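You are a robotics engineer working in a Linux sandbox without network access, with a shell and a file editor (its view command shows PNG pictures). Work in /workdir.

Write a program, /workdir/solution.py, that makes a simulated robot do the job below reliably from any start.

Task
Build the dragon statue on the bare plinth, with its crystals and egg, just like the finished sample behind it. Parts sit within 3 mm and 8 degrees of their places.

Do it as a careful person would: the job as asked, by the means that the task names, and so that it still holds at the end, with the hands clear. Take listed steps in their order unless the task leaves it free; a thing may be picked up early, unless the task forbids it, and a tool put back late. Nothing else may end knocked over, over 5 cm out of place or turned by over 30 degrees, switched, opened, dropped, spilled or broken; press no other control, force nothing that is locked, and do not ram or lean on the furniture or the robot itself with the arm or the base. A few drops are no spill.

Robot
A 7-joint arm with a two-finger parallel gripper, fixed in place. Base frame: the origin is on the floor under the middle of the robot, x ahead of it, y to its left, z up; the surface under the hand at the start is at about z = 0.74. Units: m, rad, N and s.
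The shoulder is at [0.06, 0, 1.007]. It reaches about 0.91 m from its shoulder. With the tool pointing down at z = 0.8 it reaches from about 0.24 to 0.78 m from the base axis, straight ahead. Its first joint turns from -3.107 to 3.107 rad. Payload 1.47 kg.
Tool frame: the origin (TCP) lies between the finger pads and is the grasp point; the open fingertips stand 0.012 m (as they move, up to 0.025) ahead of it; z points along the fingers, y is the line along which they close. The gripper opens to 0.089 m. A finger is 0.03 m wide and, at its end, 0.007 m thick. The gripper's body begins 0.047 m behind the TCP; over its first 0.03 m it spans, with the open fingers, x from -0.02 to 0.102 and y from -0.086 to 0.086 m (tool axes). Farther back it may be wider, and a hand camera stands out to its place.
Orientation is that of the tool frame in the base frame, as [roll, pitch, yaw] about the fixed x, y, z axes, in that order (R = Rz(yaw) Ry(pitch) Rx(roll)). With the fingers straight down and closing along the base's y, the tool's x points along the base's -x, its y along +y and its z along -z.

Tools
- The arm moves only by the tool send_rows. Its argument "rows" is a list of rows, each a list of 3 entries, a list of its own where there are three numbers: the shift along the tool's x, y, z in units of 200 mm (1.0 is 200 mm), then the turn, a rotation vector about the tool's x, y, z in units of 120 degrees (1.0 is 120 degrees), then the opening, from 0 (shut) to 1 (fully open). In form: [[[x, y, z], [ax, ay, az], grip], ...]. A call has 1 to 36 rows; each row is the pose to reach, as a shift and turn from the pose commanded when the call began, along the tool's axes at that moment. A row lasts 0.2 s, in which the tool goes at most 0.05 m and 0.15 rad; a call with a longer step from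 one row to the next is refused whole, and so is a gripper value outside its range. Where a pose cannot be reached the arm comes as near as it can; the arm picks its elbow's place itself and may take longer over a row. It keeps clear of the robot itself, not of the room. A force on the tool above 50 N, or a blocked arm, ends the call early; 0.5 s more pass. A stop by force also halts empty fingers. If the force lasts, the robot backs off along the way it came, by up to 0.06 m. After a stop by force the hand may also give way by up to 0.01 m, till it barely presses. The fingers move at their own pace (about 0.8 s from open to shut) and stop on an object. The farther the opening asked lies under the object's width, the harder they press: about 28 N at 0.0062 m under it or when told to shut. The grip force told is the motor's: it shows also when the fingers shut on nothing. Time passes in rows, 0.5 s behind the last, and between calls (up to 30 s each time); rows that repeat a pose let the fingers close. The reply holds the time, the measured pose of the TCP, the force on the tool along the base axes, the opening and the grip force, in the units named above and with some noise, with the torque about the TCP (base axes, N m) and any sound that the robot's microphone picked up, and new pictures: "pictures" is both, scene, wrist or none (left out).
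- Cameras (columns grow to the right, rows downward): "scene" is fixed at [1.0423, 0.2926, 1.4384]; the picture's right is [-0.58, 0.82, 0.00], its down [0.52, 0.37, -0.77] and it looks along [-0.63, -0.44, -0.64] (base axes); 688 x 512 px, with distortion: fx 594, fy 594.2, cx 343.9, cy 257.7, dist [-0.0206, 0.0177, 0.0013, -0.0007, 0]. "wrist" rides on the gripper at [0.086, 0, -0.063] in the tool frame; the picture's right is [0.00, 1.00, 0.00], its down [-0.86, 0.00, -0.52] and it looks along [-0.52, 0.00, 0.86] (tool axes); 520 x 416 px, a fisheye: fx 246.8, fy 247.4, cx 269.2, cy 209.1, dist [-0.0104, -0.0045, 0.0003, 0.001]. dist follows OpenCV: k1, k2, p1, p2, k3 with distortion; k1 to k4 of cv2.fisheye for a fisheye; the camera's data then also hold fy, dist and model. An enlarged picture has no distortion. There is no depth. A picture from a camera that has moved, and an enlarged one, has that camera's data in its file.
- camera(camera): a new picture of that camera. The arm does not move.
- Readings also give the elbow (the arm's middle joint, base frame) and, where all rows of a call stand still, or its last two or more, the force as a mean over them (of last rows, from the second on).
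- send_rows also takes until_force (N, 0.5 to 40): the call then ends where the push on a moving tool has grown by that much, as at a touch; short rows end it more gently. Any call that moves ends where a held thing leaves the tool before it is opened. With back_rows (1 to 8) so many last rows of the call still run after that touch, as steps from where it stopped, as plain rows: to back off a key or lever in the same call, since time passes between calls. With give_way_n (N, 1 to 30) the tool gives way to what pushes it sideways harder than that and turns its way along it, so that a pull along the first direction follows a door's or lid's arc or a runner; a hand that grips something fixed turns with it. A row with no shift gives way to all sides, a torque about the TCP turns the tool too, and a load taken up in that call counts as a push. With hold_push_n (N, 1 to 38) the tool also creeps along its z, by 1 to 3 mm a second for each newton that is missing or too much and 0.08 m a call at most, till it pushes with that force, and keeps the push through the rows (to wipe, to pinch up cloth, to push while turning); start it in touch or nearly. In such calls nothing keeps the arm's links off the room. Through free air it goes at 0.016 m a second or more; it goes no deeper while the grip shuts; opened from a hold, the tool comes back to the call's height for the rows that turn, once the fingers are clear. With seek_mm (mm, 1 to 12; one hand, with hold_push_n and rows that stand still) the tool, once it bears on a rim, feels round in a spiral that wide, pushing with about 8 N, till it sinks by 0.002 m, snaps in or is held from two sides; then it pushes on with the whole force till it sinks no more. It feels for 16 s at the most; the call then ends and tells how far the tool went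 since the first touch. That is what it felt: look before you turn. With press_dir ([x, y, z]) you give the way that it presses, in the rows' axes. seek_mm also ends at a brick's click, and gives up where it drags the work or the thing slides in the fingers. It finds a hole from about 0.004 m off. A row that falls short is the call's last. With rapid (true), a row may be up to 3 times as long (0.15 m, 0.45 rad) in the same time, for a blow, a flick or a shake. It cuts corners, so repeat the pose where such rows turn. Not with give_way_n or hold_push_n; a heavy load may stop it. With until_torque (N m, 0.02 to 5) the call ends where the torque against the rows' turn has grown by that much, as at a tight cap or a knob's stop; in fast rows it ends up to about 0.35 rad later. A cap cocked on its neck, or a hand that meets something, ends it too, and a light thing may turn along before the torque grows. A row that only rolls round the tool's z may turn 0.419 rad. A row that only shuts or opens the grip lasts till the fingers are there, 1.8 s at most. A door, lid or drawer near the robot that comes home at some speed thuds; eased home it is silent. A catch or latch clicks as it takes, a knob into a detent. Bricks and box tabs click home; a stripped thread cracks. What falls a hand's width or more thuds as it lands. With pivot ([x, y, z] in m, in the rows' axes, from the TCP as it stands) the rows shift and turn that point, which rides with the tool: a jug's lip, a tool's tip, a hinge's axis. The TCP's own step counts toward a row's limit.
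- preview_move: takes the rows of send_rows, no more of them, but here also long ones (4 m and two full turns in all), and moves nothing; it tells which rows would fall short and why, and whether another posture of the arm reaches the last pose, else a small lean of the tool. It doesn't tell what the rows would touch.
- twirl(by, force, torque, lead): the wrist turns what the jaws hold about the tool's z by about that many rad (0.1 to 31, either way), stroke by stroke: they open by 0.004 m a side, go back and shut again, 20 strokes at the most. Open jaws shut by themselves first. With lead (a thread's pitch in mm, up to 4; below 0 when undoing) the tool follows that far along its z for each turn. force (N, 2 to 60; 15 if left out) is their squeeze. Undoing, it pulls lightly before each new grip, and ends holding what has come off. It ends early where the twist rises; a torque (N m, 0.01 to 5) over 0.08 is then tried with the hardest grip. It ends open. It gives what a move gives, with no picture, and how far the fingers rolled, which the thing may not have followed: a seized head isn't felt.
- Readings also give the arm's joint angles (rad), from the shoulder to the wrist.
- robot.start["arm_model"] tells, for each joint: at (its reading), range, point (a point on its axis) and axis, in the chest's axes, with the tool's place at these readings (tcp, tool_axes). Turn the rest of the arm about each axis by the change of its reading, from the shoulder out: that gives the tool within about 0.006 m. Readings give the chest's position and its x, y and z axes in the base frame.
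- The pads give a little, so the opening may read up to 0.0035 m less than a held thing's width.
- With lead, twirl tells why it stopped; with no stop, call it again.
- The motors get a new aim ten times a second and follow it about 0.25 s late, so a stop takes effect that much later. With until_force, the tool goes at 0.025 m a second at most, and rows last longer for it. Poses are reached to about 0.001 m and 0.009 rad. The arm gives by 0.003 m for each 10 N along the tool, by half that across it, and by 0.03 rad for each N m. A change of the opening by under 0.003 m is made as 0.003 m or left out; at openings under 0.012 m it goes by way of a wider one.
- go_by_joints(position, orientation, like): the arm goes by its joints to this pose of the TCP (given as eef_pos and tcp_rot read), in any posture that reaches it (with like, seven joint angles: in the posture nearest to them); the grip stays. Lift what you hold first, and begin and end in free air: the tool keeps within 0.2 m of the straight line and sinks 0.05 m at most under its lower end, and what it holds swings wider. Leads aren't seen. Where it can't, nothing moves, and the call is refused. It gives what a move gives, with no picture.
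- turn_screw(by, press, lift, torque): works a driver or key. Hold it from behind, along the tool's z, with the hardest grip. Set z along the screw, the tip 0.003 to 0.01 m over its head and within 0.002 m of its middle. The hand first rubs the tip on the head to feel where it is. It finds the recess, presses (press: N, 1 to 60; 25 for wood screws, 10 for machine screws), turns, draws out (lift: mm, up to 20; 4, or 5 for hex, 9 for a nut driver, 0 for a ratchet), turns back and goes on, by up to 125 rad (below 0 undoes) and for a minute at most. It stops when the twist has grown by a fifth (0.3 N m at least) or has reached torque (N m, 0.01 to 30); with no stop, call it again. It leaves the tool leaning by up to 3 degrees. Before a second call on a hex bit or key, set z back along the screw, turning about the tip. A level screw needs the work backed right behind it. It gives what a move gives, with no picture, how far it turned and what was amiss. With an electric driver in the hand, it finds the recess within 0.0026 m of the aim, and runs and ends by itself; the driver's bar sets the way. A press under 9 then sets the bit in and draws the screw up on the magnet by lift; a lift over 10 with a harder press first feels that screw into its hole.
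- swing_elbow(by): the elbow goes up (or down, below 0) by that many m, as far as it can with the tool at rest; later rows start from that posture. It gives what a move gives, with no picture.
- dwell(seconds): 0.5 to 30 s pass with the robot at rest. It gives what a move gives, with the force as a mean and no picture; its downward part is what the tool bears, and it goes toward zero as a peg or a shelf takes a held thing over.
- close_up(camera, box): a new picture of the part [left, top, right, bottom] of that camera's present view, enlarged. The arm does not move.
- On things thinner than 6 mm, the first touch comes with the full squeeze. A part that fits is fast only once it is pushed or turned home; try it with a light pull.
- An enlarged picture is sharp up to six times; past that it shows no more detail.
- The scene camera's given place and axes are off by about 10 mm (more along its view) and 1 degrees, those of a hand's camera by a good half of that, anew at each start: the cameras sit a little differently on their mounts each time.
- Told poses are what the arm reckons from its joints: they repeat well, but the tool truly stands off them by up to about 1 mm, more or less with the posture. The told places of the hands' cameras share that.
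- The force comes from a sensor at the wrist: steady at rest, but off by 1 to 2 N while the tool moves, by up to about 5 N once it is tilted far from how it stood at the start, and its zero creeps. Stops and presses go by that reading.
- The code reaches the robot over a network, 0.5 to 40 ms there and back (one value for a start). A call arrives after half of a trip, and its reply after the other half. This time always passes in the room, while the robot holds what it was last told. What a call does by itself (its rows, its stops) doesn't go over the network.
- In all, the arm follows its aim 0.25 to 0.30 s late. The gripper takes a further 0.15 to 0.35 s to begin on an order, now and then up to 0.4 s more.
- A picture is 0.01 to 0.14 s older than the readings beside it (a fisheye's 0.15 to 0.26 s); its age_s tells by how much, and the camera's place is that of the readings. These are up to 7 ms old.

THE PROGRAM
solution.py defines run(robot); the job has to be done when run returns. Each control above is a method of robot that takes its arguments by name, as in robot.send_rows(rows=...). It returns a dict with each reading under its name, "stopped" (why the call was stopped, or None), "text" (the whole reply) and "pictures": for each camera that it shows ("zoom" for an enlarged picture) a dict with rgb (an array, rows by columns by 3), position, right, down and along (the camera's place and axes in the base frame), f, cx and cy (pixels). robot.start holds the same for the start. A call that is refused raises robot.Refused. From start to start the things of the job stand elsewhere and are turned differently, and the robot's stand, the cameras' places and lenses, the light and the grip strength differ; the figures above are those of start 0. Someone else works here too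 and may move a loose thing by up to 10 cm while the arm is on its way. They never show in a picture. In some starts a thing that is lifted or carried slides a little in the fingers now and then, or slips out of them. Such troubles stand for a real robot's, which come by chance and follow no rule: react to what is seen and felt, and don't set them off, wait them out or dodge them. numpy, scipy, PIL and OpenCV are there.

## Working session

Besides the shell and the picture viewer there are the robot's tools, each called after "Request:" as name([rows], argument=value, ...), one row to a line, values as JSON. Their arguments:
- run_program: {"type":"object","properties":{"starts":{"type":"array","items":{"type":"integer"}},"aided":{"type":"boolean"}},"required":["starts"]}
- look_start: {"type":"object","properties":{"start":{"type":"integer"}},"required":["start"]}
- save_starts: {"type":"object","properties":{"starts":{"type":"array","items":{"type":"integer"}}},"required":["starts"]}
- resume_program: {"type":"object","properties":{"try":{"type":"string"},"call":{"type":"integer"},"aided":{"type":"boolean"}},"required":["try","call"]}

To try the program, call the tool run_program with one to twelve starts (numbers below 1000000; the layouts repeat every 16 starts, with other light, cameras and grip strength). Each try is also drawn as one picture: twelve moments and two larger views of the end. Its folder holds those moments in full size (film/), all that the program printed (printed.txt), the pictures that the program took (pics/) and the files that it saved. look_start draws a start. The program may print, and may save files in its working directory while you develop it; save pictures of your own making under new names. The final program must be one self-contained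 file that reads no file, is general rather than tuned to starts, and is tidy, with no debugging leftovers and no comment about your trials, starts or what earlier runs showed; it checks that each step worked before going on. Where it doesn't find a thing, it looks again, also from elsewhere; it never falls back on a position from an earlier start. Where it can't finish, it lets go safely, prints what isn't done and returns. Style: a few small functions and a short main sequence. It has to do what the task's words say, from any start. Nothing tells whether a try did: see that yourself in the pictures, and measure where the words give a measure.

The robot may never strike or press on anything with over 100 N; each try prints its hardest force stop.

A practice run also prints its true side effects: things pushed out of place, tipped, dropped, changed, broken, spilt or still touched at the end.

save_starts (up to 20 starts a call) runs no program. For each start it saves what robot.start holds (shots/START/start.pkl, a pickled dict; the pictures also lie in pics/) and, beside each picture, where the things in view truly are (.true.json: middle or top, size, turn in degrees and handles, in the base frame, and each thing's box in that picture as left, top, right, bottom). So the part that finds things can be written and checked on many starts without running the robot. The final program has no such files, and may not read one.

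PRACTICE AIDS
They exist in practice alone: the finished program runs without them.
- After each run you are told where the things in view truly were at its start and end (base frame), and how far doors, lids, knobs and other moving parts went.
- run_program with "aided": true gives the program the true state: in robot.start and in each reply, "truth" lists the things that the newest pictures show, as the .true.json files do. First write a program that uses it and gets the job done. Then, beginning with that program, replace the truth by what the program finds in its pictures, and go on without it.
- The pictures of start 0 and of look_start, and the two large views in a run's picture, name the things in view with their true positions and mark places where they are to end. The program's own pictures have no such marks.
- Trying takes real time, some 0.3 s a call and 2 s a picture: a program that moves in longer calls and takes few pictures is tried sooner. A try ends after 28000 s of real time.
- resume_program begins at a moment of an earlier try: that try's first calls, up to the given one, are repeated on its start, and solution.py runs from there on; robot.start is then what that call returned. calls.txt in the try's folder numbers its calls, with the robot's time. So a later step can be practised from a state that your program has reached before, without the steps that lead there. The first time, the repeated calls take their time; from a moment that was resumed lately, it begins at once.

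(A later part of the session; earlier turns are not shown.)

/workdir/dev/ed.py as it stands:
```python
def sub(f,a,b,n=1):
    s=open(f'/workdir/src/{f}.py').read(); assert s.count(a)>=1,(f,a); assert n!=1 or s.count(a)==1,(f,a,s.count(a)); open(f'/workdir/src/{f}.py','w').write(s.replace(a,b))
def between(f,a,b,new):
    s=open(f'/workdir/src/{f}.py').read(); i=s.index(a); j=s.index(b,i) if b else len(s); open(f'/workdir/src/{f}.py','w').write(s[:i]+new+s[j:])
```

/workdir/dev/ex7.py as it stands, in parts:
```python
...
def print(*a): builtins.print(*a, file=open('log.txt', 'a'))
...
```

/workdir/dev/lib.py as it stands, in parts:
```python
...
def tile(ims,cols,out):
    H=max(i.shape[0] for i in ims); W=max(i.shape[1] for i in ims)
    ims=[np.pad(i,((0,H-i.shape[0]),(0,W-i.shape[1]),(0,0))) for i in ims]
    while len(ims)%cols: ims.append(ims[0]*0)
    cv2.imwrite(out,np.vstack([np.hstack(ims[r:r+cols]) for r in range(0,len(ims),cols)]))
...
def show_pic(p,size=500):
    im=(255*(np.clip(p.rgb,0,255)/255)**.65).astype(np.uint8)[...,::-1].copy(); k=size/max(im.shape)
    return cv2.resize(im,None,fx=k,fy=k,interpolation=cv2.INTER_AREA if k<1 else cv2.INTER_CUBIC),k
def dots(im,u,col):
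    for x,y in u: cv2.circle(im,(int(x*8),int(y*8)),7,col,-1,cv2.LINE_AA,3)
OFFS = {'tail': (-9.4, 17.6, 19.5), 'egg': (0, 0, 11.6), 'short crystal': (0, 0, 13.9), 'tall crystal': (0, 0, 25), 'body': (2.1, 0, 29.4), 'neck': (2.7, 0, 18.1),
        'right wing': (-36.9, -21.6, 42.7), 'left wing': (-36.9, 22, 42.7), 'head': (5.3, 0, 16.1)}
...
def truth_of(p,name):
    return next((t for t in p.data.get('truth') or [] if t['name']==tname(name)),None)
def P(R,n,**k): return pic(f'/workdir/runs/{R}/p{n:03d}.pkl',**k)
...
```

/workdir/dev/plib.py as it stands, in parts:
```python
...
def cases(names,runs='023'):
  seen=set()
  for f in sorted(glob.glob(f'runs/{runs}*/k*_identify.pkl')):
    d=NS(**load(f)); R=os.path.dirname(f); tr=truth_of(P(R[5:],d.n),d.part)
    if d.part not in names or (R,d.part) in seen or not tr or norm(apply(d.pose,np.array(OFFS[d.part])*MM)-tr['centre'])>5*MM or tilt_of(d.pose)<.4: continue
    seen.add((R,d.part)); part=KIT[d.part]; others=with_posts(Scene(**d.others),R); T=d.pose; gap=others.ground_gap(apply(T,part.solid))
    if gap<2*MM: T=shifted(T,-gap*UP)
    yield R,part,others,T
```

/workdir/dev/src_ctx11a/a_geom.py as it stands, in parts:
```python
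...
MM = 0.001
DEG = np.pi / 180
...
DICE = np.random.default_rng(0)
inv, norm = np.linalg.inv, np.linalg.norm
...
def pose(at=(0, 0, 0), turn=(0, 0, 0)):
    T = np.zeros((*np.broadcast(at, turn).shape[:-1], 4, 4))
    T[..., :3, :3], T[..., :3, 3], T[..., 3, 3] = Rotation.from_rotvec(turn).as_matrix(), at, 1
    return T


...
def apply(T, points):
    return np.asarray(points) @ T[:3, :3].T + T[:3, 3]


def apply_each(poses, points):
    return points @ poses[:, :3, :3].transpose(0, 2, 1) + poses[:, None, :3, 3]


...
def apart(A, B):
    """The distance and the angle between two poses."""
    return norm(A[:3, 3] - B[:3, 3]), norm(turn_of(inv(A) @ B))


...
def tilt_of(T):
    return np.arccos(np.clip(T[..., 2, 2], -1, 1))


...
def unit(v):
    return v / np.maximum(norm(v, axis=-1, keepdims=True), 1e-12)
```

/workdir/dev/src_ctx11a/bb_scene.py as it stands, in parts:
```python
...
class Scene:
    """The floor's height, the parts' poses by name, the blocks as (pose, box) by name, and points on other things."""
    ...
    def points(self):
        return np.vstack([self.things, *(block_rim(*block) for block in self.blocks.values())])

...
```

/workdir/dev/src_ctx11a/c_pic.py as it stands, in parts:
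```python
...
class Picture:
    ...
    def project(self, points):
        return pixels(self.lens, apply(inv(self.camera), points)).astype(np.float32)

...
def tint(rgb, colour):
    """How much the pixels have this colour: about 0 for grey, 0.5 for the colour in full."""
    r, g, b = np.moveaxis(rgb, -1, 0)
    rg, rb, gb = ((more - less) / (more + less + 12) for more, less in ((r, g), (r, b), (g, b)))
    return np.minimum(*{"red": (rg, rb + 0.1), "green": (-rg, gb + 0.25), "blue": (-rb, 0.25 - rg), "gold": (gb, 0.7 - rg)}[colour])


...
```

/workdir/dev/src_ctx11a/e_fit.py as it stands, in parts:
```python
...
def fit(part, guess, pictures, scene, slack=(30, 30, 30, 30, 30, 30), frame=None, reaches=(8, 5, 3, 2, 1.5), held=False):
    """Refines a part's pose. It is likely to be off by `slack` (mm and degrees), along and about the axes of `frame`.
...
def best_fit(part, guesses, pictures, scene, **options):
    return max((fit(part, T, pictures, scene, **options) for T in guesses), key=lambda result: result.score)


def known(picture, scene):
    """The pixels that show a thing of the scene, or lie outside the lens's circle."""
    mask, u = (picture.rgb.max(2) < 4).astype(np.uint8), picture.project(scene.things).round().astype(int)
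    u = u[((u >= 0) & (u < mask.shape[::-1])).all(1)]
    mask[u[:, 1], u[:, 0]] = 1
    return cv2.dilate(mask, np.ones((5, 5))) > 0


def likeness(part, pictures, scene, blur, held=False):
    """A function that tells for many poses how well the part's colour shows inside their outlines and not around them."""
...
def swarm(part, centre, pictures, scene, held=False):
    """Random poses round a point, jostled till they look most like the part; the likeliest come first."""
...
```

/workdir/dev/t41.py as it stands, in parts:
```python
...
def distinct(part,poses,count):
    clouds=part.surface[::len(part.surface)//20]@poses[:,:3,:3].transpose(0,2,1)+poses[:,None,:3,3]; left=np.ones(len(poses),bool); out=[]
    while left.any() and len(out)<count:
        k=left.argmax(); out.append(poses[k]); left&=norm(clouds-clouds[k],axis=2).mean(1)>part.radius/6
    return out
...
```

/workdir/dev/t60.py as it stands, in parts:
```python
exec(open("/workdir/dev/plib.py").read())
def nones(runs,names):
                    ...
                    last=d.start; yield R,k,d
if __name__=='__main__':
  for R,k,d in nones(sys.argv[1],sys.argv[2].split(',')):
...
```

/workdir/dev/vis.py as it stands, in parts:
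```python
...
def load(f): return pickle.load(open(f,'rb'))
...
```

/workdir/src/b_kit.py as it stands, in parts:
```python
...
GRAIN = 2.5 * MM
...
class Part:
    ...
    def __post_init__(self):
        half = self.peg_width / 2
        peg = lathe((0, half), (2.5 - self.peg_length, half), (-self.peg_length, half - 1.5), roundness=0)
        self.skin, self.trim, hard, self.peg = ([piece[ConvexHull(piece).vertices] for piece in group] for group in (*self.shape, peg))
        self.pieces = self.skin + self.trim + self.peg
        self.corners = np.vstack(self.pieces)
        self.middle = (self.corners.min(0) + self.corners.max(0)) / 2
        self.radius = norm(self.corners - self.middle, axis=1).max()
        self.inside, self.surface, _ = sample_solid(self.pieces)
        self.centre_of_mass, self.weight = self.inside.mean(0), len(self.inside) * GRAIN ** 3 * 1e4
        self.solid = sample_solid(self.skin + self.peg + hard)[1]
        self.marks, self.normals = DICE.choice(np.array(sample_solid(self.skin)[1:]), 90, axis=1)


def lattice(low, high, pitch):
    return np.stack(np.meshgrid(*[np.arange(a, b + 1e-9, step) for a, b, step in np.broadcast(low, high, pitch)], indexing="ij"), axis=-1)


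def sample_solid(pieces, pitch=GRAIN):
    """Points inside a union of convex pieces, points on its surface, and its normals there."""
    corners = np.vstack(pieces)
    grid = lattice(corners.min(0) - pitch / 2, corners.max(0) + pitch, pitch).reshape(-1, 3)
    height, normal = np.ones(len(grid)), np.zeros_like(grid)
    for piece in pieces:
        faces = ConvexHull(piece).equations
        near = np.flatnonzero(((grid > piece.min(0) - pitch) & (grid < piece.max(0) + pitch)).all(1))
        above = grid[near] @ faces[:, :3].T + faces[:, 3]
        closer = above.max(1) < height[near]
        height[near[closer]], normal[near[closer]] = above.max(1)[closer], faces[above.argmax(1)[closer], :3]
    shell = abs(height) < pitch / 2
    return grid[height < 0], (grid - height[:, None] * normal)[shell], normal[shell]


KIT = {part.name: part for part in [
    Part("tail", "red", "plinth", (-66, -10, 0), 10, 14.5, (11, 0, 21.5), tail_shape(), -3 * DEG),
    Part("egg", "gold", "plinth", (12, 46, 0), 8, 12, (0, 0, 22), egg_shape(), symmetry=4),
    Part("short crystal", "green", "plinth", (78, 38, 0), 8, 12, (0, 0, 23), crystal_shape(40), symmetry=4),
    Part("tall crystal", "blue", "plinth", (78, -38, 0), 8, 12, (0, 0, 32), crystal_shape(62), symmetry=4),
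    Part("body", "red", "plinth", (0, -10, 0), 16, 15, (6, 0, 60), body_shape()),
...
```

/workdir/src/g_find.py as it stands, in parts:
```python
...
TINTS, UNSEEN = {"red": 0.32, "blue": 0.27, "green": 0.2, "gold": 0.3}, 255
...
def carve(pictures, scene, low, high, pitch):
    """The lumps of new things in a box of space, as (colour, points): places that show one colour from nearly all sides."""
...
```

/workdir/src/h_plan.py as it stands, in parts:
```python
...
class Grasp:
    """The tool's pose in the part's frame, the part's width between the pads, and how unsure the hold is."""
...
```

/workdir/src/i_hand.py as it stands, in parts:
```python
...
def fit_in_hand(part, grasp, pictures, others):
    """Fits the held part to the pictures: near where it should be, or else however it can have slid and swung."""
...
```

```bash
cd /workdir && cat > dev/t61.py <<'EOF'
exec(open("/workdir/dev/plib.py").read())
def idcases(name,runs='02[3-9]*'):
    """recorded identify calls with the pose that a good call found for the same true state"""
    for R in sorted(glob.glob('runs/'+runs)):
        ds=[NS(**load(f),f=f) for f in sorted(glob.glob(R+'/k*_identify.pkl'))]; ds=[d for d in ds if d.part==name]
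        for d in ds:
            d.R=R[5:]; d.tr=truth_of(P(d.R,d.n),name)
            d.ok=bool(d.tr) and norm(apply(d.pose,np.array(OFFS[name])*MM)-d.tr['centre'])<4*MM and abs(tilt_of(d.pose)/DEG-d.tr['tilt'])<8
        for d in ds:
            if d.tr and norm(d.lump.mean(0)-d.tr['centre'])<.04:
                good=[e for e in ds if e.ok and norm(np.subtract(e.tr['centre'],d.tr['centre']))<2*MM]
                d.true=good[0].pose if good else None
                yield d
if __name__=='__main__':
  for name in sys.argv[1].split(','):
    C=list(idcases(name)); print(name,len(C),'ok',sum(d.ok for d in C),'with truth',sum(d.true is not None for d in C))
    for d in C:
        if not d.ok: print('  ',d.f[5:],d.n,d.tr['tilt'],d.true is not None)
EOF
python3 dev/t61.py 'body,neck,head,left wing,right wing'
```

```text
body 25 ok 13 with truth 23
   023_start72/k028_identify.pkl 312 83 False
   023_start72/k029_identify.pkl 330 83 False
   027_start110/k022_identify.pkl 215 33 True
   027_start110/k023_identify.pkl 227 33 True
   027_start110/k024_identify.pkl 239 33 True
   027_start110/k025_identify.pkl 248 33 True
   027_start110/k026_identify.pkl 283 33 True
   027_start110/k027_identify.pkl 295 33 True
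   027_start110/k028_identify.pkl 307 33 True
   027_start110/k029_identify.pkl 318 33 True
   027_start112/k009_identify.pkl 119 36 True
   027_start113/k024_identify.pkl 244 35 True
neck 18 ok 18 with truth 18
head 26 ok 24 with truth 26
   023_start74/k065_identify.pkl 603 0 True
   023_start76/k051_identify.pkl 535 90 True
left wing 85 ok 79 with truth 81
   023_start70/k038_identify.pkl 406 92 False
   023_start71/k032_identify.pkl 373 98 True
   023_start77/k041_identify.pkl 466 118 False
   023_start77/k042_identify.pkl 484 118 False
   027_start117/k057_identify.pkl 486 92 True
   027_start118/k026_identify.pkl 245 96 False
right wing 50 ok 40 with truth 45
   023_start70/k029_identify.pkl 296 92 True
   023_start70/k034_identify.pkl 355 81 False
   023_start73/k034_identify.pkl 389 85 False
   023_start76/k032_identify.pkl 340 46 False
   023_start76/k035_identify.pkl 376 46 False
   023_start76/k042_identify.pkl 419 82 False
   023_start77/k031_identify.pkl 338 82 True
   027_start117/k093_identify.pkl 706 71 True
   027_start117/k094_identify.pkl 724 71 True
   027_start117/k100_identify.pkl 771 72 True
```

```bash
cd /workdir && cat > /tmp/t.py <<'EOF'
__name__='x'
exec(open("/workdir/dev/t61.py").read())
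part=KIT['body']
for d in idcases('body'):
    if d.true is None: continue
    pics=[P(d.R,n) for n in range(d.n-5,d.n+1)]; sc=Scene(**d.others)
    G=swarm(part,d.lump.mean(0),pics,sc); j=likeness(part,pics,sc,0.12*.06); s=j(np.r_[G,d.true[None]])
    dist=norm(apply_each(G,part.marks[:20])-apply(d.true,part.marks[:20]),axis=2).mean(1)/MM
    print(d.f[9:22],d.ok,d.tr['tilt'],'true %.2f best %.2f last %.2f'%(s[-1],s[0],s[-2]),'nearest',dist.min().round(),'first<15',np.flatnonzero(dist<15)[:3],(dist<15).sum(),'lump off',(d.lump.mean(0)-apply(d.true,part.centre_of_mass))/MM,flush=True)
EOF
python3 /tmp/t.py
```

```text
start110/k019 True 91 true 1.75 best 1.93 last 1.65 nearest 3.0 first<15 [0 1 2] 13 lump off [ -0.96  -5.64 -14.52]
start110/k022 False 33 true 2.03 best 2.24 last 2.08 nearest 46.0 first<15 [] 0 lump off [  7.87  -6.23 -32.1 ]
start110/k023 False 33 true 2.06 best 2.24 last 2.05 nearest 42.0 first<15 [] 0 lump off [  8.19 -16.37 -32.6 ]
start110/k024 False 33 true 2.06 best 2.22 last 1.90 nearest 44.0 first<15 [] 0 lump off [ 11.34   8.99 -33.9 ]
start110/k025 False 33 true 1.99 best 2.24 last 2.09 nearest 41.0 first<15 [] 0 lump off [10.97 -1.53 -4.37]
start110/k026 False 33 true 1.84 best 2.00 last 1.77 nearest 49.0 first<15 [] 0 lump off [  7.36   0.82 -34.34]
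start110/k027 False 33 true 1.72 best 1.85 last 1.59 nearest 41.0 first<15 [] 0 lump off [ 12.17   7.91 -37.2 ]
start110/k028 False 33 true 1.94 best 2.14 last 1.93 nearest 41.0 first<15 [] 0 lump off [ 10.43 -14.26 -32.84]
start110/k029 False 33 true 1.85 best 2.13 last 1.99 nearest 40.0 first<15 [] 0 lump off [10.35 -0.77 -1.44]
start110/k030 True 33 true 1.77 best 1.79 last 1.65 nearest 4.0 first<15 [22] 1 lump off [ 14.75   5.   -31.69]
start110/k033 True 58 true 1.59 best 1.75 last 1.38 nearest 3.0 first<15 [26 40 57] 4 lump off [-38.15   3.     2.17]
start111/k016 True 100 true 2.34 best 2.59 last 2.12 nearest 3.0 first<15 [37 39 40] 17 lump off [1.73 2.63 9.  ]
start111/k020 True 104 true 2.17 best 2.27 last 1.95 nearest 2.0 first<15 [0 1 2] 13 lump off [ -1.96  -8.72 -22.42]
start112/k009 False 36 true 1.97 best 2.03 last 1.87 nearest 30.0 first<15 [] 0 lump off [  0.89   2.95 -13.83]
start113/k020 True 138 true 2.04 best 2.09 last 1.85 nearest 1.0 first<15 [ 1  3 14] 19 lump off [  1.58  -9.17 -12.34]
start113/k024 False 35 true 1.79 best 1.93 last 1.67 nearest 38.0 first<15 [] 0 lump off [  2.07   0.49 -34.  ]
start113/k025 True 35 true 2.13 best 2.17 last 2.02 nearest 3.0 first<15 [ 7 21 78] 8 lump off [  5.63   8.12 -34.24]
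start115/k011 True 112 true 1.86 best 1.93 last 1.72 nearest 4.0 first<15 [3 5 6] 22 lump off [  5.61   1.47 -16.17]
start116/k024 True 112 true 1.74 best 1.90 last 1.56 nearest 3.0 first<15 [0 1 2] 21 lump off [  0.87   5.75 -12.1 ]
start117/k047 True 0 true 2.15 best 2.25 last 1.80 nearest 3.0 first<15 [0 1 2] 31 lump off [ -5.99  -3.51 -35.75]
start118/k013 True 102 true 2.26 best 2.33 last 1.92 nearest 3.0 first<15 [0 1 2] 38 lump off [-2.48 -1.38 -1.4 ]
start119/k016 True 104 true 2.28 best 2.56 last 2.32 nearest 6.0 first<15 [54 55 57] 12 lump off [ 3.37 -1.99 -4.16]
start119/k019 True 104 true 2.19 best 2.24 last 2.00 nearest 3.0 first<15 [0 1 2] 19 lump off [  1.54   1.57 -20.14]
```

```bash
cd /workdir && cat > /tmp/t.py <<'EOF'
__name__='x'
exec(open("/workdir/dev/t61.py").read())
part=KIT['body']; ims=[]
for d in idcases('body'):
    if 'start110/k022' in d.f:
        sc=Scene(**d.others)
        pics=[P(d.R,n) for n in range(d.n-5,d.n+1)]
        for p in pics: ims.append(show_pic(p,210)[0])
        for p in pics:
            sh=(np.clip(tint(p.rgb,'red')/.4,0,1)-.4)*~known(p,sc); im=cv2.cvtColor(((sh+.4)*255).astype(np.uint8),cv2.COLOR_GRAY2BGR); k=210/max(im.shape); im=cv2.resize(im,None,fx=k,fy=k)
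            dots(im,p.project(apply(d.true,part.marks))*k,(0,200,0)); ims.append(im)
        for p in pics:
            sh=(np.clip(tint(p.rgb,'red')/.4,0,1)-.4)*~known(p,sc); im=cv2.cvtColor(((sh+.4)*255).astype(np.uint8),cv2.COLOR_GRAY2BGR); k=210/max(im.shape); im=cv2.resize(im,None,fx=k,fy=k)
            dots(im,p.project(apply(d.pose,part.marks))*k,(0,0,255)); ims.append(im)
tile(ims,6,'v/a.png')
EOF
python3 /tmp/t.py
```

```text
(no output)
```

View /workdir/v/a.png

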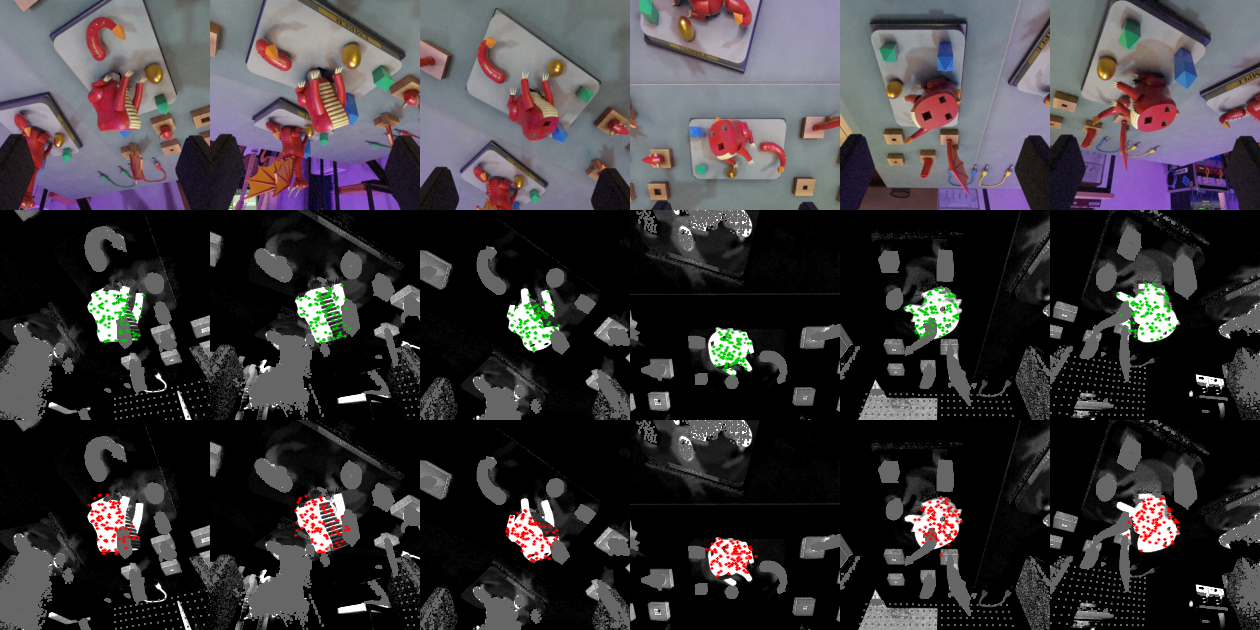

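```bash
cd /workdir && cat > dev/t62.py <<'EOF'
__name__='x'
exec(open("/workdir/dev/t61.py").read())
def marks_of(part,n=120):
    _,S,N=sample_solid(part.skin+part.trim); on=cKDTree(sample_solid(part.skin)[1]).query(S)[0]
    covered=np.zeros(len(S),bool)
    for piece in part.trim:
        f=ConvexHull(piece).equations; covered|=(S@f[:,:3].T+f[:,3]).max(1)<.3*MM
    k=np.random.default_rng(0).choice(len(S),n); return S[k],N[k],covered[k]
M={n:marks_of(p) for n,p in KIT.items()}
like0=likeness
def variant(neg,bias,wr=.5):
  def likeness(part, pictures, scene, blur, held=False):
    shades = [np.clip(tint(picture.rgb, part.colour) / 0.4, 0, 1) - 0.4 for picture in pictures]
    shades = [cv2.GaussianBlur(shade * ~known(picture, scene), (0, 0), blur * len(shade)) for picture, shade in zip(pictures, shades)]
    marks,normals,trim=M[part.name]; sign=np.where(trim,neg,1)
    def judge(poses):
        total = 0
        for picture, shade in zip(pictures, shades):
            placed = picture.tcp @ poses if held else poses
            within, around = (apply_each(placed, marks + out * MM * normals) for out in (-1, 5))
            facing=(around - within) @ unit(picture.eye - within[0, 0]) / (6*MM)
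            rim = np.exp(-(3*facing) ** 2)
            within, around = (cv2.remap(shade, picture.project(points), None, cv2.INTER_LINEAR) for points in (within, around))
            total += np.average(within*sign,1,np.clip(bias+2*facing,1e-6,1)) - wr*np.average(around, 1, rim)
        return total
    return judge
  return likeness
V={'v0':like0,'v1':variant(0,.7),'v2':variant(-1,.7),'v3':variant(-1,.7,1),'v4':variant(-2,.5,.8)}
def rank(part,G,true):
    clouds=apply_each(G,part.marks[:20]); dist=norm(clouds-apply(true,part.marks[:20]),axis=2).mean(1); un=np.ones(len(G),bool); r=0
    while un.any():
        k=un.argmax()
        if dist[k]<min(10*MM,part.radius/4): return r
        un&=norm(clouds-clouds[k],axis=2).mean(1)>min(7*MM,part.radius/6); r+=1
    return 99
if len(sys.argv)>2:
  for name in sys.argv[1].split(','):
    part=KIT[name]; C=[d for d in idcases(name) if d.true is not None]; C=[d for d in C if not d.ok][:7]+[d for d in C if d.ok][::max(1,len(C)//8)]
    for v in sys.argv[2].split(','):
        likeness=V[v]; t=time.time()
        print(name,v,[rank(part,swarm(part,d.lump.mean(0),[P(d.R,n) for n in range(d.n-5,d.n+1)],Scene(**d.others)),d.true) for d in C],'%.0fs'%(time.time()-t),flush=True)
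EOF
(timeout 570 python3 dev/t62.py body v0,v1,v2 > /tmp/o1.txt &  timeout 570 python3 dev/t62.py body v3,v4 > /tmp/o2.txt; wait); cat /tmp/o1.txt /tmp/o2.txt
```

```text
body v0 [99, 99, 99, 99, 99, 99, 99, 0, 6, 0, 1, 0, 0, 0] 83s
body v1 [0, 0, 0, 0, 0, 0, 0, 0, 0, 99, 0, 0, 1, 99] 108s
body v2 [0, 0, 0, 0, 0, 0, 0, 0, 0, 99, 0, 0, 1, 99] 108s
body v3 [99, 99, 99, 99, 99, 99, 99, 99, 4, 99, 2, 1, 99, 99] 111s
body v4 [99, 99, 99, 99, 99, 99, 99, 99, 0, 99, 99, 99, 99, 99] 109s
```

```bash
cd /workdir && sed -i "s/'v4':variant(-2,.5,.8)}/'v4':variant(-2,.5,.8),'v5':variant(-1,.7,.2),'v6':variant(-1,.7,.35),'v7':variant(-2,1,.35),'v8':variant(0,.7,.3)}/" dev/t62.py && (timeout 570 python3 dev/t62.py body v5,v6 > /tmp/o1.txt &  timeout 570 python3 dev/t62.py body v7,v8 > /tmp/o2.txt; wait); cat /tmp/o1.txt /tmp/o2.txt
```

```text
body v5 [0, 0, 0, 0, 0, 0, 0, 0, 0, 0, 0, 0, 0, 99] 107s
body v6 [0, 0, 0, 0, 0, 0, 0, 0, 0, 0, 0, 0, 1, 99] 105s
body v7 [4, 2, 0, 2, 0, 0, 0, 0, 0, 0, 0, 0, 1, 0] 107s
body v8 [0, 0, 0, 0, 0, 0, 0, 0, 0, 99, 0, 0, 1, 99] 103s
```

```bash
cd /workdir && sed -i "s/'v8':variant(0,.7,.3)}/'v8':variant(0,.7,.3),'v9':variant(-2,.8,.25)}/" dev/t62.py && (python3 dev/t62.py 'neck,left wing,tail' v0,v7,v9 > /tmp/o1.txt &  python3 dev/t62.py 'head,right wing,egg' v0,v7,v9 > /tmp/o2.txt; python3 dev/t62.py body v9 >> /tmp/o2.txt; wait); cat /tmp/o1.txt /tmp/o2.txt
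```

```text
Still running in the background as job /tmp/bash_jobs.1000/4ad30cf8539c (pid 6817).
```

```bash
cat /tmp/o1.txt /tmp/o2.txt
```

```text
neck v0 [3, 3, 0, 1, 3, 0, 3, 0, 0] 55s
neck v7 [4, 99, 1, 3, 22, 0, 3, 0, 0] 71s
neck v9 [8, 8, 2, 6, 16, 0, 4, 0, 0] 68s
left wing v0 [0, 99, 0, 0, 1, 0, 0, 1, 0, 0] 55s
left wing v7 [0, 99, 4, 0, 99, 99, 0, 0, 0, 1] 73s
left wing v9 [0, 99, 3, 0, 99, 99, 0, 8, 0, 99] 75s
tail v0 [0, 0, 0, 0, 0, 0, 0, 0, 0] 51s
tail v7 [0, 0, 0, 0, 0, 0, 0, 0, 0] 69s
tail v9 [0, 0, 0, 0, 0, 0, 0, 0, 0] 66s
head v0 [0, 2, 0, 1, 0, 0, 1, 0, 0, 0] 62s
head v7 [5, 0, 99, 0, 0, 99, 99, 0, 0, 0] 80s
head v9 [5, 1, 99, 0, 99, 99, 99, 0, 99, 0] 77s
right wing v0 [0, 0, 0, 99, 99, 0, 0, 0, 0, 0, 1, 1, 0] 69s
right wing v7 [12, 0, 2, 0, 0, 0, 0, 0, 0, 0, 5, 0, 0] 99s
right wing v9 [99, 99, 2, 1, 2, 0, 0, 0, 0, 0, 6, 6, 0] 97s
egg v0 [6, 4, 2, 7, 7, 4, 1, 9, 9] 50s
egg v7 [0, 3, 2, 6, 2, 4, 3, 9, 1] 63s
egg v9 [0, 5, 1, 2, 4, 4, 3, 6, 2] 63s
body v9 [0, 0, 0, 0, 0, 0, 0, 0, 0, 0, 0, 0, 1, 99] 99s
```

```bash
cd /workdir && python3 - <<'EOF'
s=open('dev/t62.py').read()
s=s.replace("def rank(","""def closed(kind):
  def likeness(part, pictures, scene, blur, held=False):
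    shades = [np.clip(tint(picture.rgb, part.colour) / 0.4, 0, 1) - 0.4 for picture in pictures]
    shades = [cv2.morphologyEx(shade, cv2.MORPH_CLOSE, np.ones((int(kind*len(shade)),)*2)) for shade in shades]
    shades = [cv2.GaussianBlur(shade * ~known(picture, scene), (0, 0), blur * len(shade)) for picture, shade in zip(pictures, shades)]
    def judge(poses):
        total = 0
        for picture, shade in zip(pictures, shades):
            placed = picture.tcp @ poses if held else poses
            within, around = (apply_each(placed, part.marks + out * MM * part.normals) for out in (-1, 5))
            rim = np.exp(-((around - within) @ unit(picture.eye - within[0, 0]) / (2 * MM)) ** 2)
            within, around = (cv2.remap(shade, picture.project(points), None, cv2.INTER_LINEAR) for points in (within, around))
            total += within.mean(1) - np.average(around, 1, rim) / 2
        return total
    return judge
  return likeness
V.update(c3=closed(.03),c2=closed(.02),v10=variant(0,3,.4),v12=variant(-2,1,.4))
def rank(""")
open('dev/t62.py','w').write(s)
EOF
(timeout 570 python3 dev/t62.py 'body,head,left wing' c3,v10 > /tmp/o1.txt &  timeout 570 python3 dev/t62.py 'body,right wing,neck' c2,v10 > /tmp/o2.txt; wait); cat /tmp/o1.txt /tmp/o2.txt
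```

```text
body c3 [99, 99, 99, 99, 99, 99, 99, 0, 3, 0, 5, 0, 0, 1] 86s
body v10 [1, 0, 0, 0, 0, 0, 0, 0, 0, 99, 0, 0, 1, 99] 112s
head c3 [0, 2, 0, 1, 0, 0, 1, 0, 0, 0] 70s
head v10 [0, 2, 0, 0, 0, 1, 1, 0, 1, 0] 85s
left wing c3 [0, 99, 1, 0, 99, 0, 0, 0, 0, 0] 69s
left wing v10 [0, 99, 3, 0, 99, 99, 0, 0, 0, 0] 84s
body c2 [99, 99, 99, 99, 6, 99, 99, 0, 0, 0, 5, 0, 0, 1] 86s
body v10 [1, 0, 0, 0, 0, 0, 0, 0, 0, 99, 0, 0, 1, 99] 114s
right wing c2 [2, 0, 0, 99, 99, 0, 0, 0, 0, 0, 1, 1, 0] 92s
right wing v10 [0, 0, 1, 14, 3, 0, 0, 0, 0, 0, 2, 0, 0] 114s
neck c2 [3, 3, 0, 2, 1, 0, 2, 0, 0] 58s
neck v10 [1, 2, 0, 1, 0, 0, 0, 0, 0] 69s
```

```bash
cd /workdir && python3 - <<'EOF'
s=open('dev/t62.py').read()
s=s.replace("k=np.random.default_rng(0).choice(len(S),n); return","""k=[0]; d=np.full(len(S),9.)
    for _ in range(n-1): d=np.minimum(d,norm(S-S[k[-1]],axis=1)); k.append(d.argmax())
    return""").replace("n=120","n=110")
open('dev/t62.py','w').write(s)
EOF
(python3 dev/t62.py 'body,head,left wing' v10,v12 > /tmp/o1.txt & python3 dev/t62.py 'right wing,neck,tail' v10,v12 > /tmp/o2.txt; wait); cat /tmp/o1.txt /tmp/o2.txt
```

```text
body v10 [99, 1, 99, 99, 0, 99, 1, 0, 0, 0, 0, 0, 0, 0] 101s
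body v12 [99, 7, 3, 99, 0, 0, 1, 99, 0, 0, 1, 0, 99, 0] 101s
head v10 [0, 1, 0, 0, 0, 0, 3, 0, 0, 1] 71s
head v12 [0, 0, 0, 0, 0, 99, 99, 0, 0, 5] 76s
left wing v10 [0, 1, 0, 0, 3, 0, 0, 0, 0, 0] 75s
left wing v12 [0, 99, 0, 0, 3, 0, 0, 0, 0, 0] 69s
right wing v10 [0, 0, 0, 99, 0, 0, 0, 0, 0, 0, 0, 0, 0] 97s
right wing v12 [0, 0, 0, 14, 0, 0, 0, 0, 0, 0, 0, 0, 0] 96s
neck v10 [0, 0, 0, 0, 0, 0, 0, 0, 0] 62s
neck v12 [0, 0, 0, 0, 5, 0, 0, 0, 0] 66s
tail v10 [0, 0, 0, 0, 0, 0, 0, 0, 0] 71s
tail v12 [0, 0, 0, 0, 0, 0, 0, 0, 0] 65s
```

```bash
cd /workdir && python3 - <<'EOF'
s=open('dev/t62.py').read()
s=s.replace("def rank(","""def distinct(part, poses, gap, count):
    clouds, left, kept = apply_each(poses, part.marks[:20]), np.ones(len(poses), bool), []
    while len(kept) < count and left.any():
        kept.append(left.argmax())
        left &= norm(clouds - clouds[kept[-1]], axis=2).mean(1) > gap
    return poses[kept]
def swarm(part, centre, pictures, scene, held=False):
    poses = pose(DICE.normal(centre, part.radius / 5, (2000, 3)), Rotation.random(2000, DICE).as_rotvec())
    offset = pose(-part.centre_of_mass)
    for stride, rounds, survivors in [(0.3, 25, 600), (0.15, 40, 150), (0.06, 60, 60)]:
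        judge = likeness(part, pictures, scene, 0.12 * stride, held)
        scores = judge(poses @ offset)
        for _ in range(rounds):
            shift, turn = DICE.normal(0, stride, (2, len(poses), 3)) * DICE.uniform(0.2, 1, (2, len(poses), 1))
            trials = poses @ pose(0.6 * part.radius * shift, turn)
            better = (marks := judge(trials @ offset)) > scores
            poses[better], scores[better] = trials[better], marks[better]
        poses = distinct(part, poses[np.argsort(-scores)] @ offset, part.radius / 5, survivors) @ inv(offset)
    return poses @ offset
def rank(""")
open('dev/t62.py','w').write(s)
EOF
(python3 dev/t62.py 'body,head,left wing,tail' v10 > /tmp/o1.txt & python3 dev/t62.py 'body' v12,v6 > /tmp/o2.txt;  python3 dev/t62.py 'right wing,neck' v10 >> /tmp/o2.txt; wait); cat /tmp/o1.txt /tmp/o2.txt
```

```text
body v10 [3, 0, 2, 0, 0, 5, 0, 0, 0, 0, 0, 0, 0, 0] 90s
head v10 [0, 1, 0, 0, 1, 0, 1, 0, 2, 1] 64s
left wing v10 [0, 5, 0, 0, 0, 0, 0, 0, 0, 0] 71s
tail v10 [0, 0, 0, 0, 0, 0, 0, 0, 0] 62s
body v12 [4, 2, 2, 9, 0, 0, 1, 1, 0, 0, 1, 0, 1, 0] 91s
body v6 [0, 1, 0, 1, 0, 0, 0, 0, 0, 0, 0, 0, 0, 1] 98s
right wing v10 [0, 0, 0, 99, 0, 0, 0, 0, 0, 0, 0, 0, 0] 89s
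neck v10 [0, 0, 0, 0, 0, 0, 0, 0, 0] 57s
```

```bash
cd /workdir && cat > /tmp/e4.py <<'EOF'
exec(open('/workdir/dev/ed.py').read())
sub('b_kit','''        self.inside, self.surface, _ = sample_solid(self.pieces)
''','''        self.inside, self.surface, normals, owners = sample_solid(self.pieces)
''')
sub('b_kit','''        self.marks, self.normals = DICE.choice(np.array(sample_solid(self.skin)[1:]), 90, axis=1)
''','''        picks = spread_out(self.surface, 110)
        self.marks, self.normals, self.coloured = self.surface[picks], normals[picks], owners[picks] < len(self.skin)


def spread_out(points, count):
    """The numbers of so many of the points, each as far from those before it as can be."""
    picks, gaps = [0], np.inf
    while len(picks) < count:
        gaps = np.minimum(gaps, norm(points - points[picks[-1]], axis=1))
        picks.append(gaps.argmax())
    return picks
''')
between('b_kit','def sample_solid','KIT = ','''def sample_solid(pieces):
    """Points inside a union of convex pieces, points on its surface, and the normals and the pieces' numbers there."""
    corners = np.vstack(pieces)
    grid = lattice(corners.min(0) - GRAIN / 2, corners.max(0) + GRAIN, GRAIN).reshape(-1, 3)
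    height, normal, owner = np.ones(len(grid)), np.zeros_like(grid), np.zeros(len(grid))
    for number, piece in enumerate(pieces):
        faces = ConvexHull(piece).equations
        near = np.flatnonzero(((grid > piece.min(0) - GRAIN) & (grid < piece.max(0) + GRAIN)).all(1))
        above = grid[near] @ faces[:, :3].T + faces[:, 3]
        closer = above.max(1) < height[near]
        height[near[closer]], normal[near[closer]], owner[near[closer]] = above.max(1)[closer], faces[above.argmax(1)[closer], :3], number
    shell = abs(height) < GRAIN / 2
    return grid[height < 0], (grid - height[:, None] * normal)[shell], normal[shell], owner[shell]


''')
sub('e_fit','total += within.mean(1) - np.average(around, 1, rim) / 2','total += (within * part.coloured).mean(1) - 0.4 * np.average(around, 1, rim)')
between('e_fit','def swarm',None,'''def distinct(part, poses, count):
    """The first so many of the poses that differ clearly from each other."""
    clouds, left, kept = apply_each(poses, part.marks[:20]), np.ones(len(poses), bool), []
    while len(kept) < count and left.any():
        kept.append(left.argmax())
        left &= norm(clouds - clouds[kept[-1]], axis=2).mean(1) > min(10 * MM, part.radius / 5)
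    return poses[kept]


def swarm(part, centre, pictures, scene, held=False):
    """Random poses round a point, jostled till they look most like the part; the likeliest come first."""
    offset = pose(part.centre_of_mass)
    poses = pose(DICE.normal(centre, part.radius / 5, (2000, 3)), Rotation.random(2000, DICE).as_rotvec()) @ inv(offset)
    for stride, rounds, survivors in [(0.3, 25, 600), (0.15, 40, 150), (0.06, 60, 150)]:
        judge = likeness(part, pictures, scene, 0.12 * stride, held)
        scores = judge(poses)
        for _ in range(rounds):
            shift, turn = DICE.normal(0, stride, (2, len(poses), 3)) * DICE.uniform(0.2, 1, (2, len(poses), 1))
            trials = poses @ offset @ pose(0.6 * part.radius * shift, turn) @ inv(offset)
            better = (marks := judge(trials)) > scores
            poses[better], scores[better] = trials[better], marks[better]
        poses = distinct(part, poses[np.argsort(-scores)], survivors)
    return poses


def wide_fit(part, guesses, pictures, scene, **options):
    """The best fit from very many guesses, of which the first that differ are tried."""
    rough = [fit(part, T, pictures, scene, reaches=(7, 4), **options) for T in distinct(part, guesses, 24)]
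    rough.sort(key=lambda result: -result.score)
    return best_fit(part, [result.pose for result in rough[:6]], pictures, scene, reaches=(5, 3, 2, 1.5), **options)


''')
EOF
python3 /tmp/e4.py && cat > dev/t63.py <<'EOF'
__name__='x'
exec(open("/workdir/dev/t61.py").read())
for name in sys.argv[1].split(','):
    part=KIT[name]; C=list(idcases(name)); C=[d for d in C if not d.ok][:10]+[d for d in C if d.ok][::max(1,len(C)//6)]; s=name; t=time.time()
    for d in C:
        pics=[P(d.R,n) for n in range(d.n-5,d.n+1)]; pics=[p for p in pics if p.data.get('position') is not None and norm(p.eye-pics[-1].eye)<.5]; sc=Scene(**d.others)
        r=wide_fit(part,swarm(part,d.lump.mean(0),pics,sc),pics,sc)
        ok=norm(apply(r.pose,np.array(OFFS[name])*MM)-d.tr['centre'])<4*MM and abs(tilt_of(r.pose)/DEG-d.tr['tilt'])<8
        s+=' %s%.2f%s'%('' if d.ok else '*',r.share,'' if ok else '!'+d.f[14:22])
    print(s,'%.0fs'%(time.time()-t),flush=True)
EOF
(python3 dev/t63.py 'body,head,left wing' > /tmp/o1.txt & python3 dev/t63.py 'right wing,neck,tail,egg' > /tmp/o2.txt; wait); cat /tmp/o1.txt /tmp/o2.txt
```

```text
body *0.80 *0.82 *0.85 *0.88 *0.86 *0.87 *0.90 *0.86 *0.90 *0.89 0.87 0.78 0.53 0.78 217s
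head *0.90 *0.82 0.85 0.89 0.90 0.87 0.80 0.76 89s
left wing *0.86 *0.90 *0.88 *0.86 *0.77 *0.86 0.87 0.86 0.85 0.83 0.87 0.81 194s
right wing *0.83 *0.82 *0.84 *0.82 *0.84 *0.81!76/k042_ *0.78 *0.84 *0.56!117/k094 *0.88 0.85 0.86 0.85 0.81 0.86 234s
neck 0.87 0.86 0.82 0.82 0.85 0.68!115/k017 69s
tail 0.84 0.83 0.83 0.86 0.85 0.85 0.83 83s
egg 0.89 0.90 0.88 0.92 0.93 0.93 0.91 71s
```

```bash
cd /workdir && cat > dev/t64.py <<'EOF'
exec(open("/workdir/dev/plib.py").read())
C=[]
for f in sorted(glob.glob('runs/02[3-9]*/k*_hand.pkl')):
    d=NS(**load(f)); d.R=os.path.dirname(f)[5:]; d.f=f
    if apart(d.pose,inv(d.tool))[1]>20*DEG: C.append(d)
print(len(C))
for d in C[int(sys.argv[1])::2]:
    part=KIT[d.part]; pics=[P(d.R,n) for n in d.pictures]; tr=truth_of(pics[-1],d.part)
    r=fit_in_hand(part,Grasp(d.tool,d.width,d.risk),pics,Scene(**d.others))
    def err(T):
        if not tr: return 'no truth'
        T=pics[-1].tcp@T; return '%.0f/%.0f'%(norm(apply(T,np.array(OFFS[d.part])*MM)-tr['centre'])/MM,tilt_of(T)/DEG-tr['tilt'])
    print(d.f[5:22],d.part,'%.2f'%r.share,'new',err(r.pose),'old',err(d.pose),flush=True)
EOF
(timeout 570 python3 dev/t64.py 0 > /tmp/o1.txt & timeout 570 python3 dev/t64.py 1 > /tmp/o2.txt; wait); cat /tmp/o1.txt /tmp/o2.txt | awk '{printf "%s | ", $0} NR%2==0{print ""}'
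```

```text
20 | 023_start72/k005_ tail 0.90 new 1/1 old 1/1 | 
023_start74/k047_ head 0.91 new 2/-0 old 59/65 | 023_start74/k050_ head 0.95 new 2/-1 old 58/52 | 
023_start74/k053_ head 0.91 new 2/-0 old 60/67 | 023_start74/k056_ head 0.91 new 1/0 old 61/62 | 
023_start77/k026_ tall crystal 0.94 new 1/-1 old 1/-1 | 025_start85/k039_ left wing 0.73 new 3/0 old 2/-0 | 
027_start113/k023 body 0.89 new 3/0 old 3/0 | 027_start115/k010 body 0.57 new 2/-2 old 9/127 | 
027_start117/k020 tail 0.87 new 1/1 old 1/1 | 20 | 
023_start74/k026_ neck 0.91 new 1/-0 old 1/-0 | 023_start74/k048_ head 0.89 new 1/0 old 18/20 | 
023_start74/k051_ head 0.90 new 2/0 old 17/20 | 023_start74/k054_ head 0.89 new 2/-0 old 13/7 | 
023_start74/k057_ head 0.91 new 2/0 old 14/5 | 025_start80/k057_ head 0.82 new 1/7 old 1/2 | 
027_start110/k046 right wing 0.92 new 2/-0 old 2/-0 | 027_start113/k042 left wing 0.85 new 2/-0 old 2/-0 | 
027_start117/k005 tail 0.82 new 1/-1 old 1/-1 | 027_start117/k071 left wing 0.90 new 2/0 old 2/0 | 
```

```bash
cd /workdir && sed -n 137,150p runs/027_start115/log.txt | cut -c1-200; cat > /tmp/v1.py <<'EOF'
exec(open('/workdir/dev/plib.py').read())
ims=[show_pic(P('027_start115',n),300)[0] for n in range(293,305)]
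tile(ims,4,'v/a.png')
EOF
python3 /tmp/v1.py
```

```text
1868.6 identify neck 0.83 [ 739.7 -137.8  757.7] yaw -19 tilt 109.3 | err [-1.8 -0.1  0.2] true yaw 166.0 tilt 109 age 0 p279 k25 (8.7s)
1883.6 match_plinth 0.34 [589.  -90.  783.4] 89.6 (0.1s)
1909.4 calibrate [589.2 -90.  783.5] 89.61 mount [-0.7  1.9 -2.6] [-0.5 -0.2  0.2] share 0.83 (1.1s)
1909.4 follow_plinth moved [ 0.2 -0.   0.1] -0.0 (1.6s)
1909.4 plan board cost 14.3 rise 17 lean 2 roll 2.7 width 22.8 risk 2.1 () k26 | pick lean 0 roll 0.0 of 6210 (1.6s)
1927.7    closed p287 p288 opening 23.7 force [ 1.   0.2 -0.5] [ 739.7 -137.8  757. ] yaw -19 tilt 109.3 | err [-1.8 -0.1 -0.4] true yaw 167.0 tilt 109 age 0
1929.5 pick True opening 23.7 of 22.8 call 1231 (0.1s)
1950.7 fit_in_hand 0.92 140 tip [1.7 0.3 1. ] turn [0.3 0.9 0.1] open 23.7 [546.5 -22.8 891.3] yaw 80 tilt 99.0 | err [ 0.4 -1.5 -0.8] true yaw -88.0 tilt 99 age 0 k27 (0.2s)
1965.9 set_down None (0.0s)
2181.5 identify neck 0.47 [824.2  62.4 813.4] yaw -16 tilt 139.5 | err [360.7  12.6  32.2] true yaw 33.0 tilt 108 age 0 p341 k28 (19.2s)
2260.8 match_plinth 0.33 [589.2 -90.  783.5] 89.6 (0.1s)
2289.2 calibrate [589.2 -90.  783.5] 89.61 mount [-0.7  1.9 -2.6] [-0.5 -0.2  0.2] share 0.86 (1.1s)
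2289.2 follow_plinth moved [-0.  -0.1  0. ] 0.0 (1.6s)
2289.2   LOST
```

View /workdir/v/a.png

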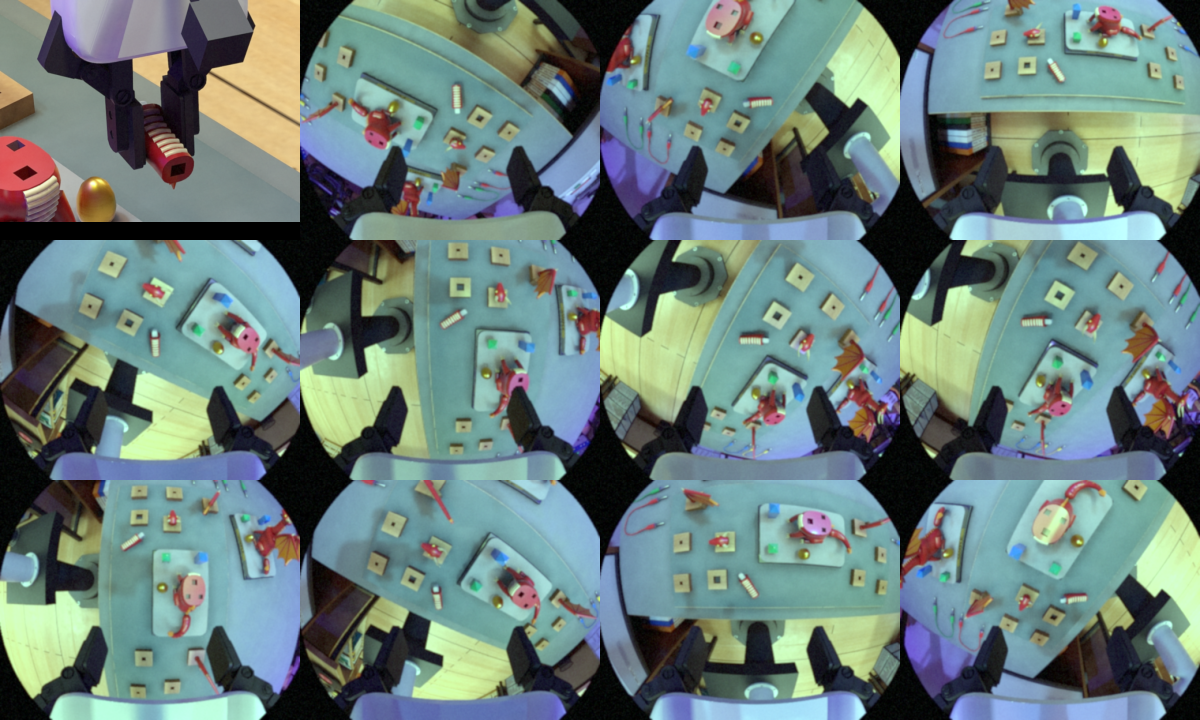

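```bash
cd /workdir && cat > /tmp/v1.py <<'EOF'
exec(open('/workdir/dev/plib.py').read())
R='027_start115'; d=NS(**load('runs/'+R+'/k028_identify.pkl')); sc=Scene(**d.others)
pics=[P(R,n) for n in range(294,300)]; c=np.array([.463,.05,.77])
cm0=colour_map
ims=[]
for K in (0,5,9):
    def colour_map(picture, scene):
        masks=[(tint(picture.rgb, colour) > TINTS[colour]).astype(np.uint8) for colour in TINTS]
        if K: masks=[cv2.morphologyEx(m,cv2.MORPH_CLOSE,np.ones((K,K))) for m in masks]
        labels = np.max([number * m for number, m in enumerate(masks, 1)], axis=0).astype(np.uint8)
        return np.where(known(picture, scene), UNSEEN, cv2.dilate(labels, np.ones((2, 2))))
    L=carve(pics,sc,np.r_[c[:2]-.18,.742],c+.18,4*MM); print(K,[(col,len(l),(l.mean(0)/MM).round()) for col,l in L if col=='red'])
    for p in pics:
        u=p.project(c).astype(int); m=colour_map(p,sc); pal=np.zeros((256,3),np.uint8); pal[1:5]=[(0,0,255),(255,0,0),(0,255,0),(0,200,255)]; pal[255]=128
        im=pal[m] if K!=5 else np.clip(p.rgb[...,::-1],0,255).astype(np.uint8)
        ims.append(cv2.resize(np.pad(im,((40,40),(40,40),(0,0)))[u[1]:u[1]+80,u[0]:u[0]+80],(160,160),interpolation=0))
tile(ims,6,'v/a.png')
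EOF
python3 /tmp/v1.py
```

```text
0 []
5 []
9 []
```

View /workdir/v/a.png

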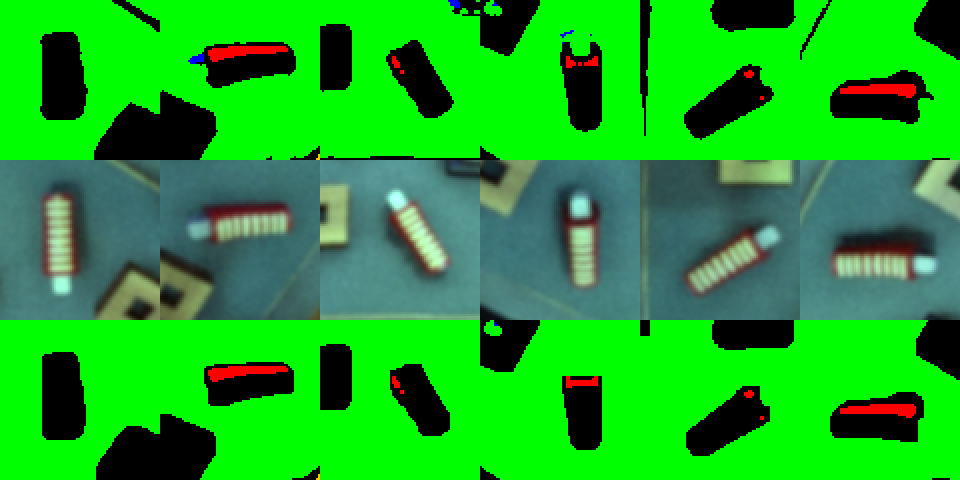

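```bash
cd /workdir && cat > /tmp/v1.py <<'EOF'
exec(open('/workdir/dev/plib.py').read())
for R in ('027_start115','027_start110','027_start117'):
    last=None; s=R
    for f in sorted(glob.glob('runs/'+R+'/p*.pkl'))[:400:3]:
        d=load(f)
        if norm(np.array(d['position'])-[1.04,.29,1.44])>.25 and (last is None or norm(d['gains']-last)>1e-6): last=d['gains']; s+=' %s%s'%(f[-7:-4],np.round(last,2))
    print(s)
ims=[]
for n in (12,294,296): 
    for g in (None,np.ones(3)):
        p=P('027_start115',n,gains=g); ims.append(cv2.resize(np.clip(p.rgb[...,::-1],0,255).astype(np.uint8),(390,312)))
tile(ims[::2]+ims[1::2],3,'v/a.png')
p=P('027_start115',294); print(p.rgb[150:160,330:340].mean((0,1)), tint(p.rgb[150:160,330:340],'green').mean())
EOF
python3 /tmp/v1.py
```

```text
027_start115 001[1. 1. 1.] 010[0.98 1.1  0.93] 061[0.99 1.11 0.92] 076[0.99 1.1  0.92] 151[0.99 1.11 0.92] 166[1.   1.1  0.91] 211[0.81 1.21 1.06] 235[0.82 1.22 1.05] 250[0.79 1.24 1.07] 295[0.76 1.31 1.06] 364[0.77 1.29 1.06] 388[0.81 1.28 1.01]
027_start110 001[1. 1. 1.] 010[1.03 1.09 0.9 ] 028[1. 1. 1.] 031[1.03 1.09 0.9 ] 034[1.04 1.09 0.89] 040[1.03 1.09 0.9 ] 064[1.04 1.09 0.89] 073[1.03 1.09 0.9 ] 091[1.04 1.09 0.89] 103[1.03 1.09 0.9 ] 121[1.04 1.09 0.89] 130[1.03 1.09 0.9 ] 139[1.04 1.09 0.89] 145[1.03 1.09 0.9 ] 151[1.04 1.09 0.89] 154[1.03 1.09 0.9 ] 160[1.04 1.09 0.89] 166[1.03 1.09 0.9 ] 199[1.04 1.09 0.89] 205[1.05 1.09 0.89] 274[0.85 1.2  1.04] 355[1.04 1.09 0.89] 358[0.85 1.2  1.04] 382[1.04 1.09 0.89] 388[1.01 1.12 0.95] 400[1.04 1.09 0.89]
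027_start117 001[1. 1. 1.] 010[1.   1.08 0.93] 028[1. 1. 1.] 031[1.   1.08 0.93] 055[0.96 1.08 0.96] 067[1.   1.1  0.92] 085[0.96 1.08 0.96] 091[1.   1.1  0.92] 115[0.96 1.08 0.96] 121[0.99 1.1  0.93] 139[0.96 1.08 0.96] 148[0.98 1.11 0.93] 166[0.96 1.08 0.96] 172[0.98 1.11 0.93] 193[0.96 1.08 0.96] 199[0.99 1.1  0.92] 217[0.96 1.08 0.96] 226[1.   1.09 0.92] 244[0.96 1.08 0.96] 250[0.98 1.1  0.93] 274[0.96 1.08 0.96] 280[1.02 1.09 0.91] 298[0.96 1.08 0.96] 307[0.99 1.1  0.93] 325[0.96 1.08 0.96] 331[0.97 1.11 0.94] 343[0.96 1.08 0.96] 346[1.   1.09 0.92] 352[0.96 1.08 0.96] 358[1.   1.09 0.92] 364[0.96 1.08 0.96] 370[1.   1.09 0.92] 376[0.96 1.08 0.96] 379[1.   1.09 0.92] 385[0.96 1.08 0.96] 388[1.   1.09 0.92]
[65.78 98.12 83.93] 0.18548098
```

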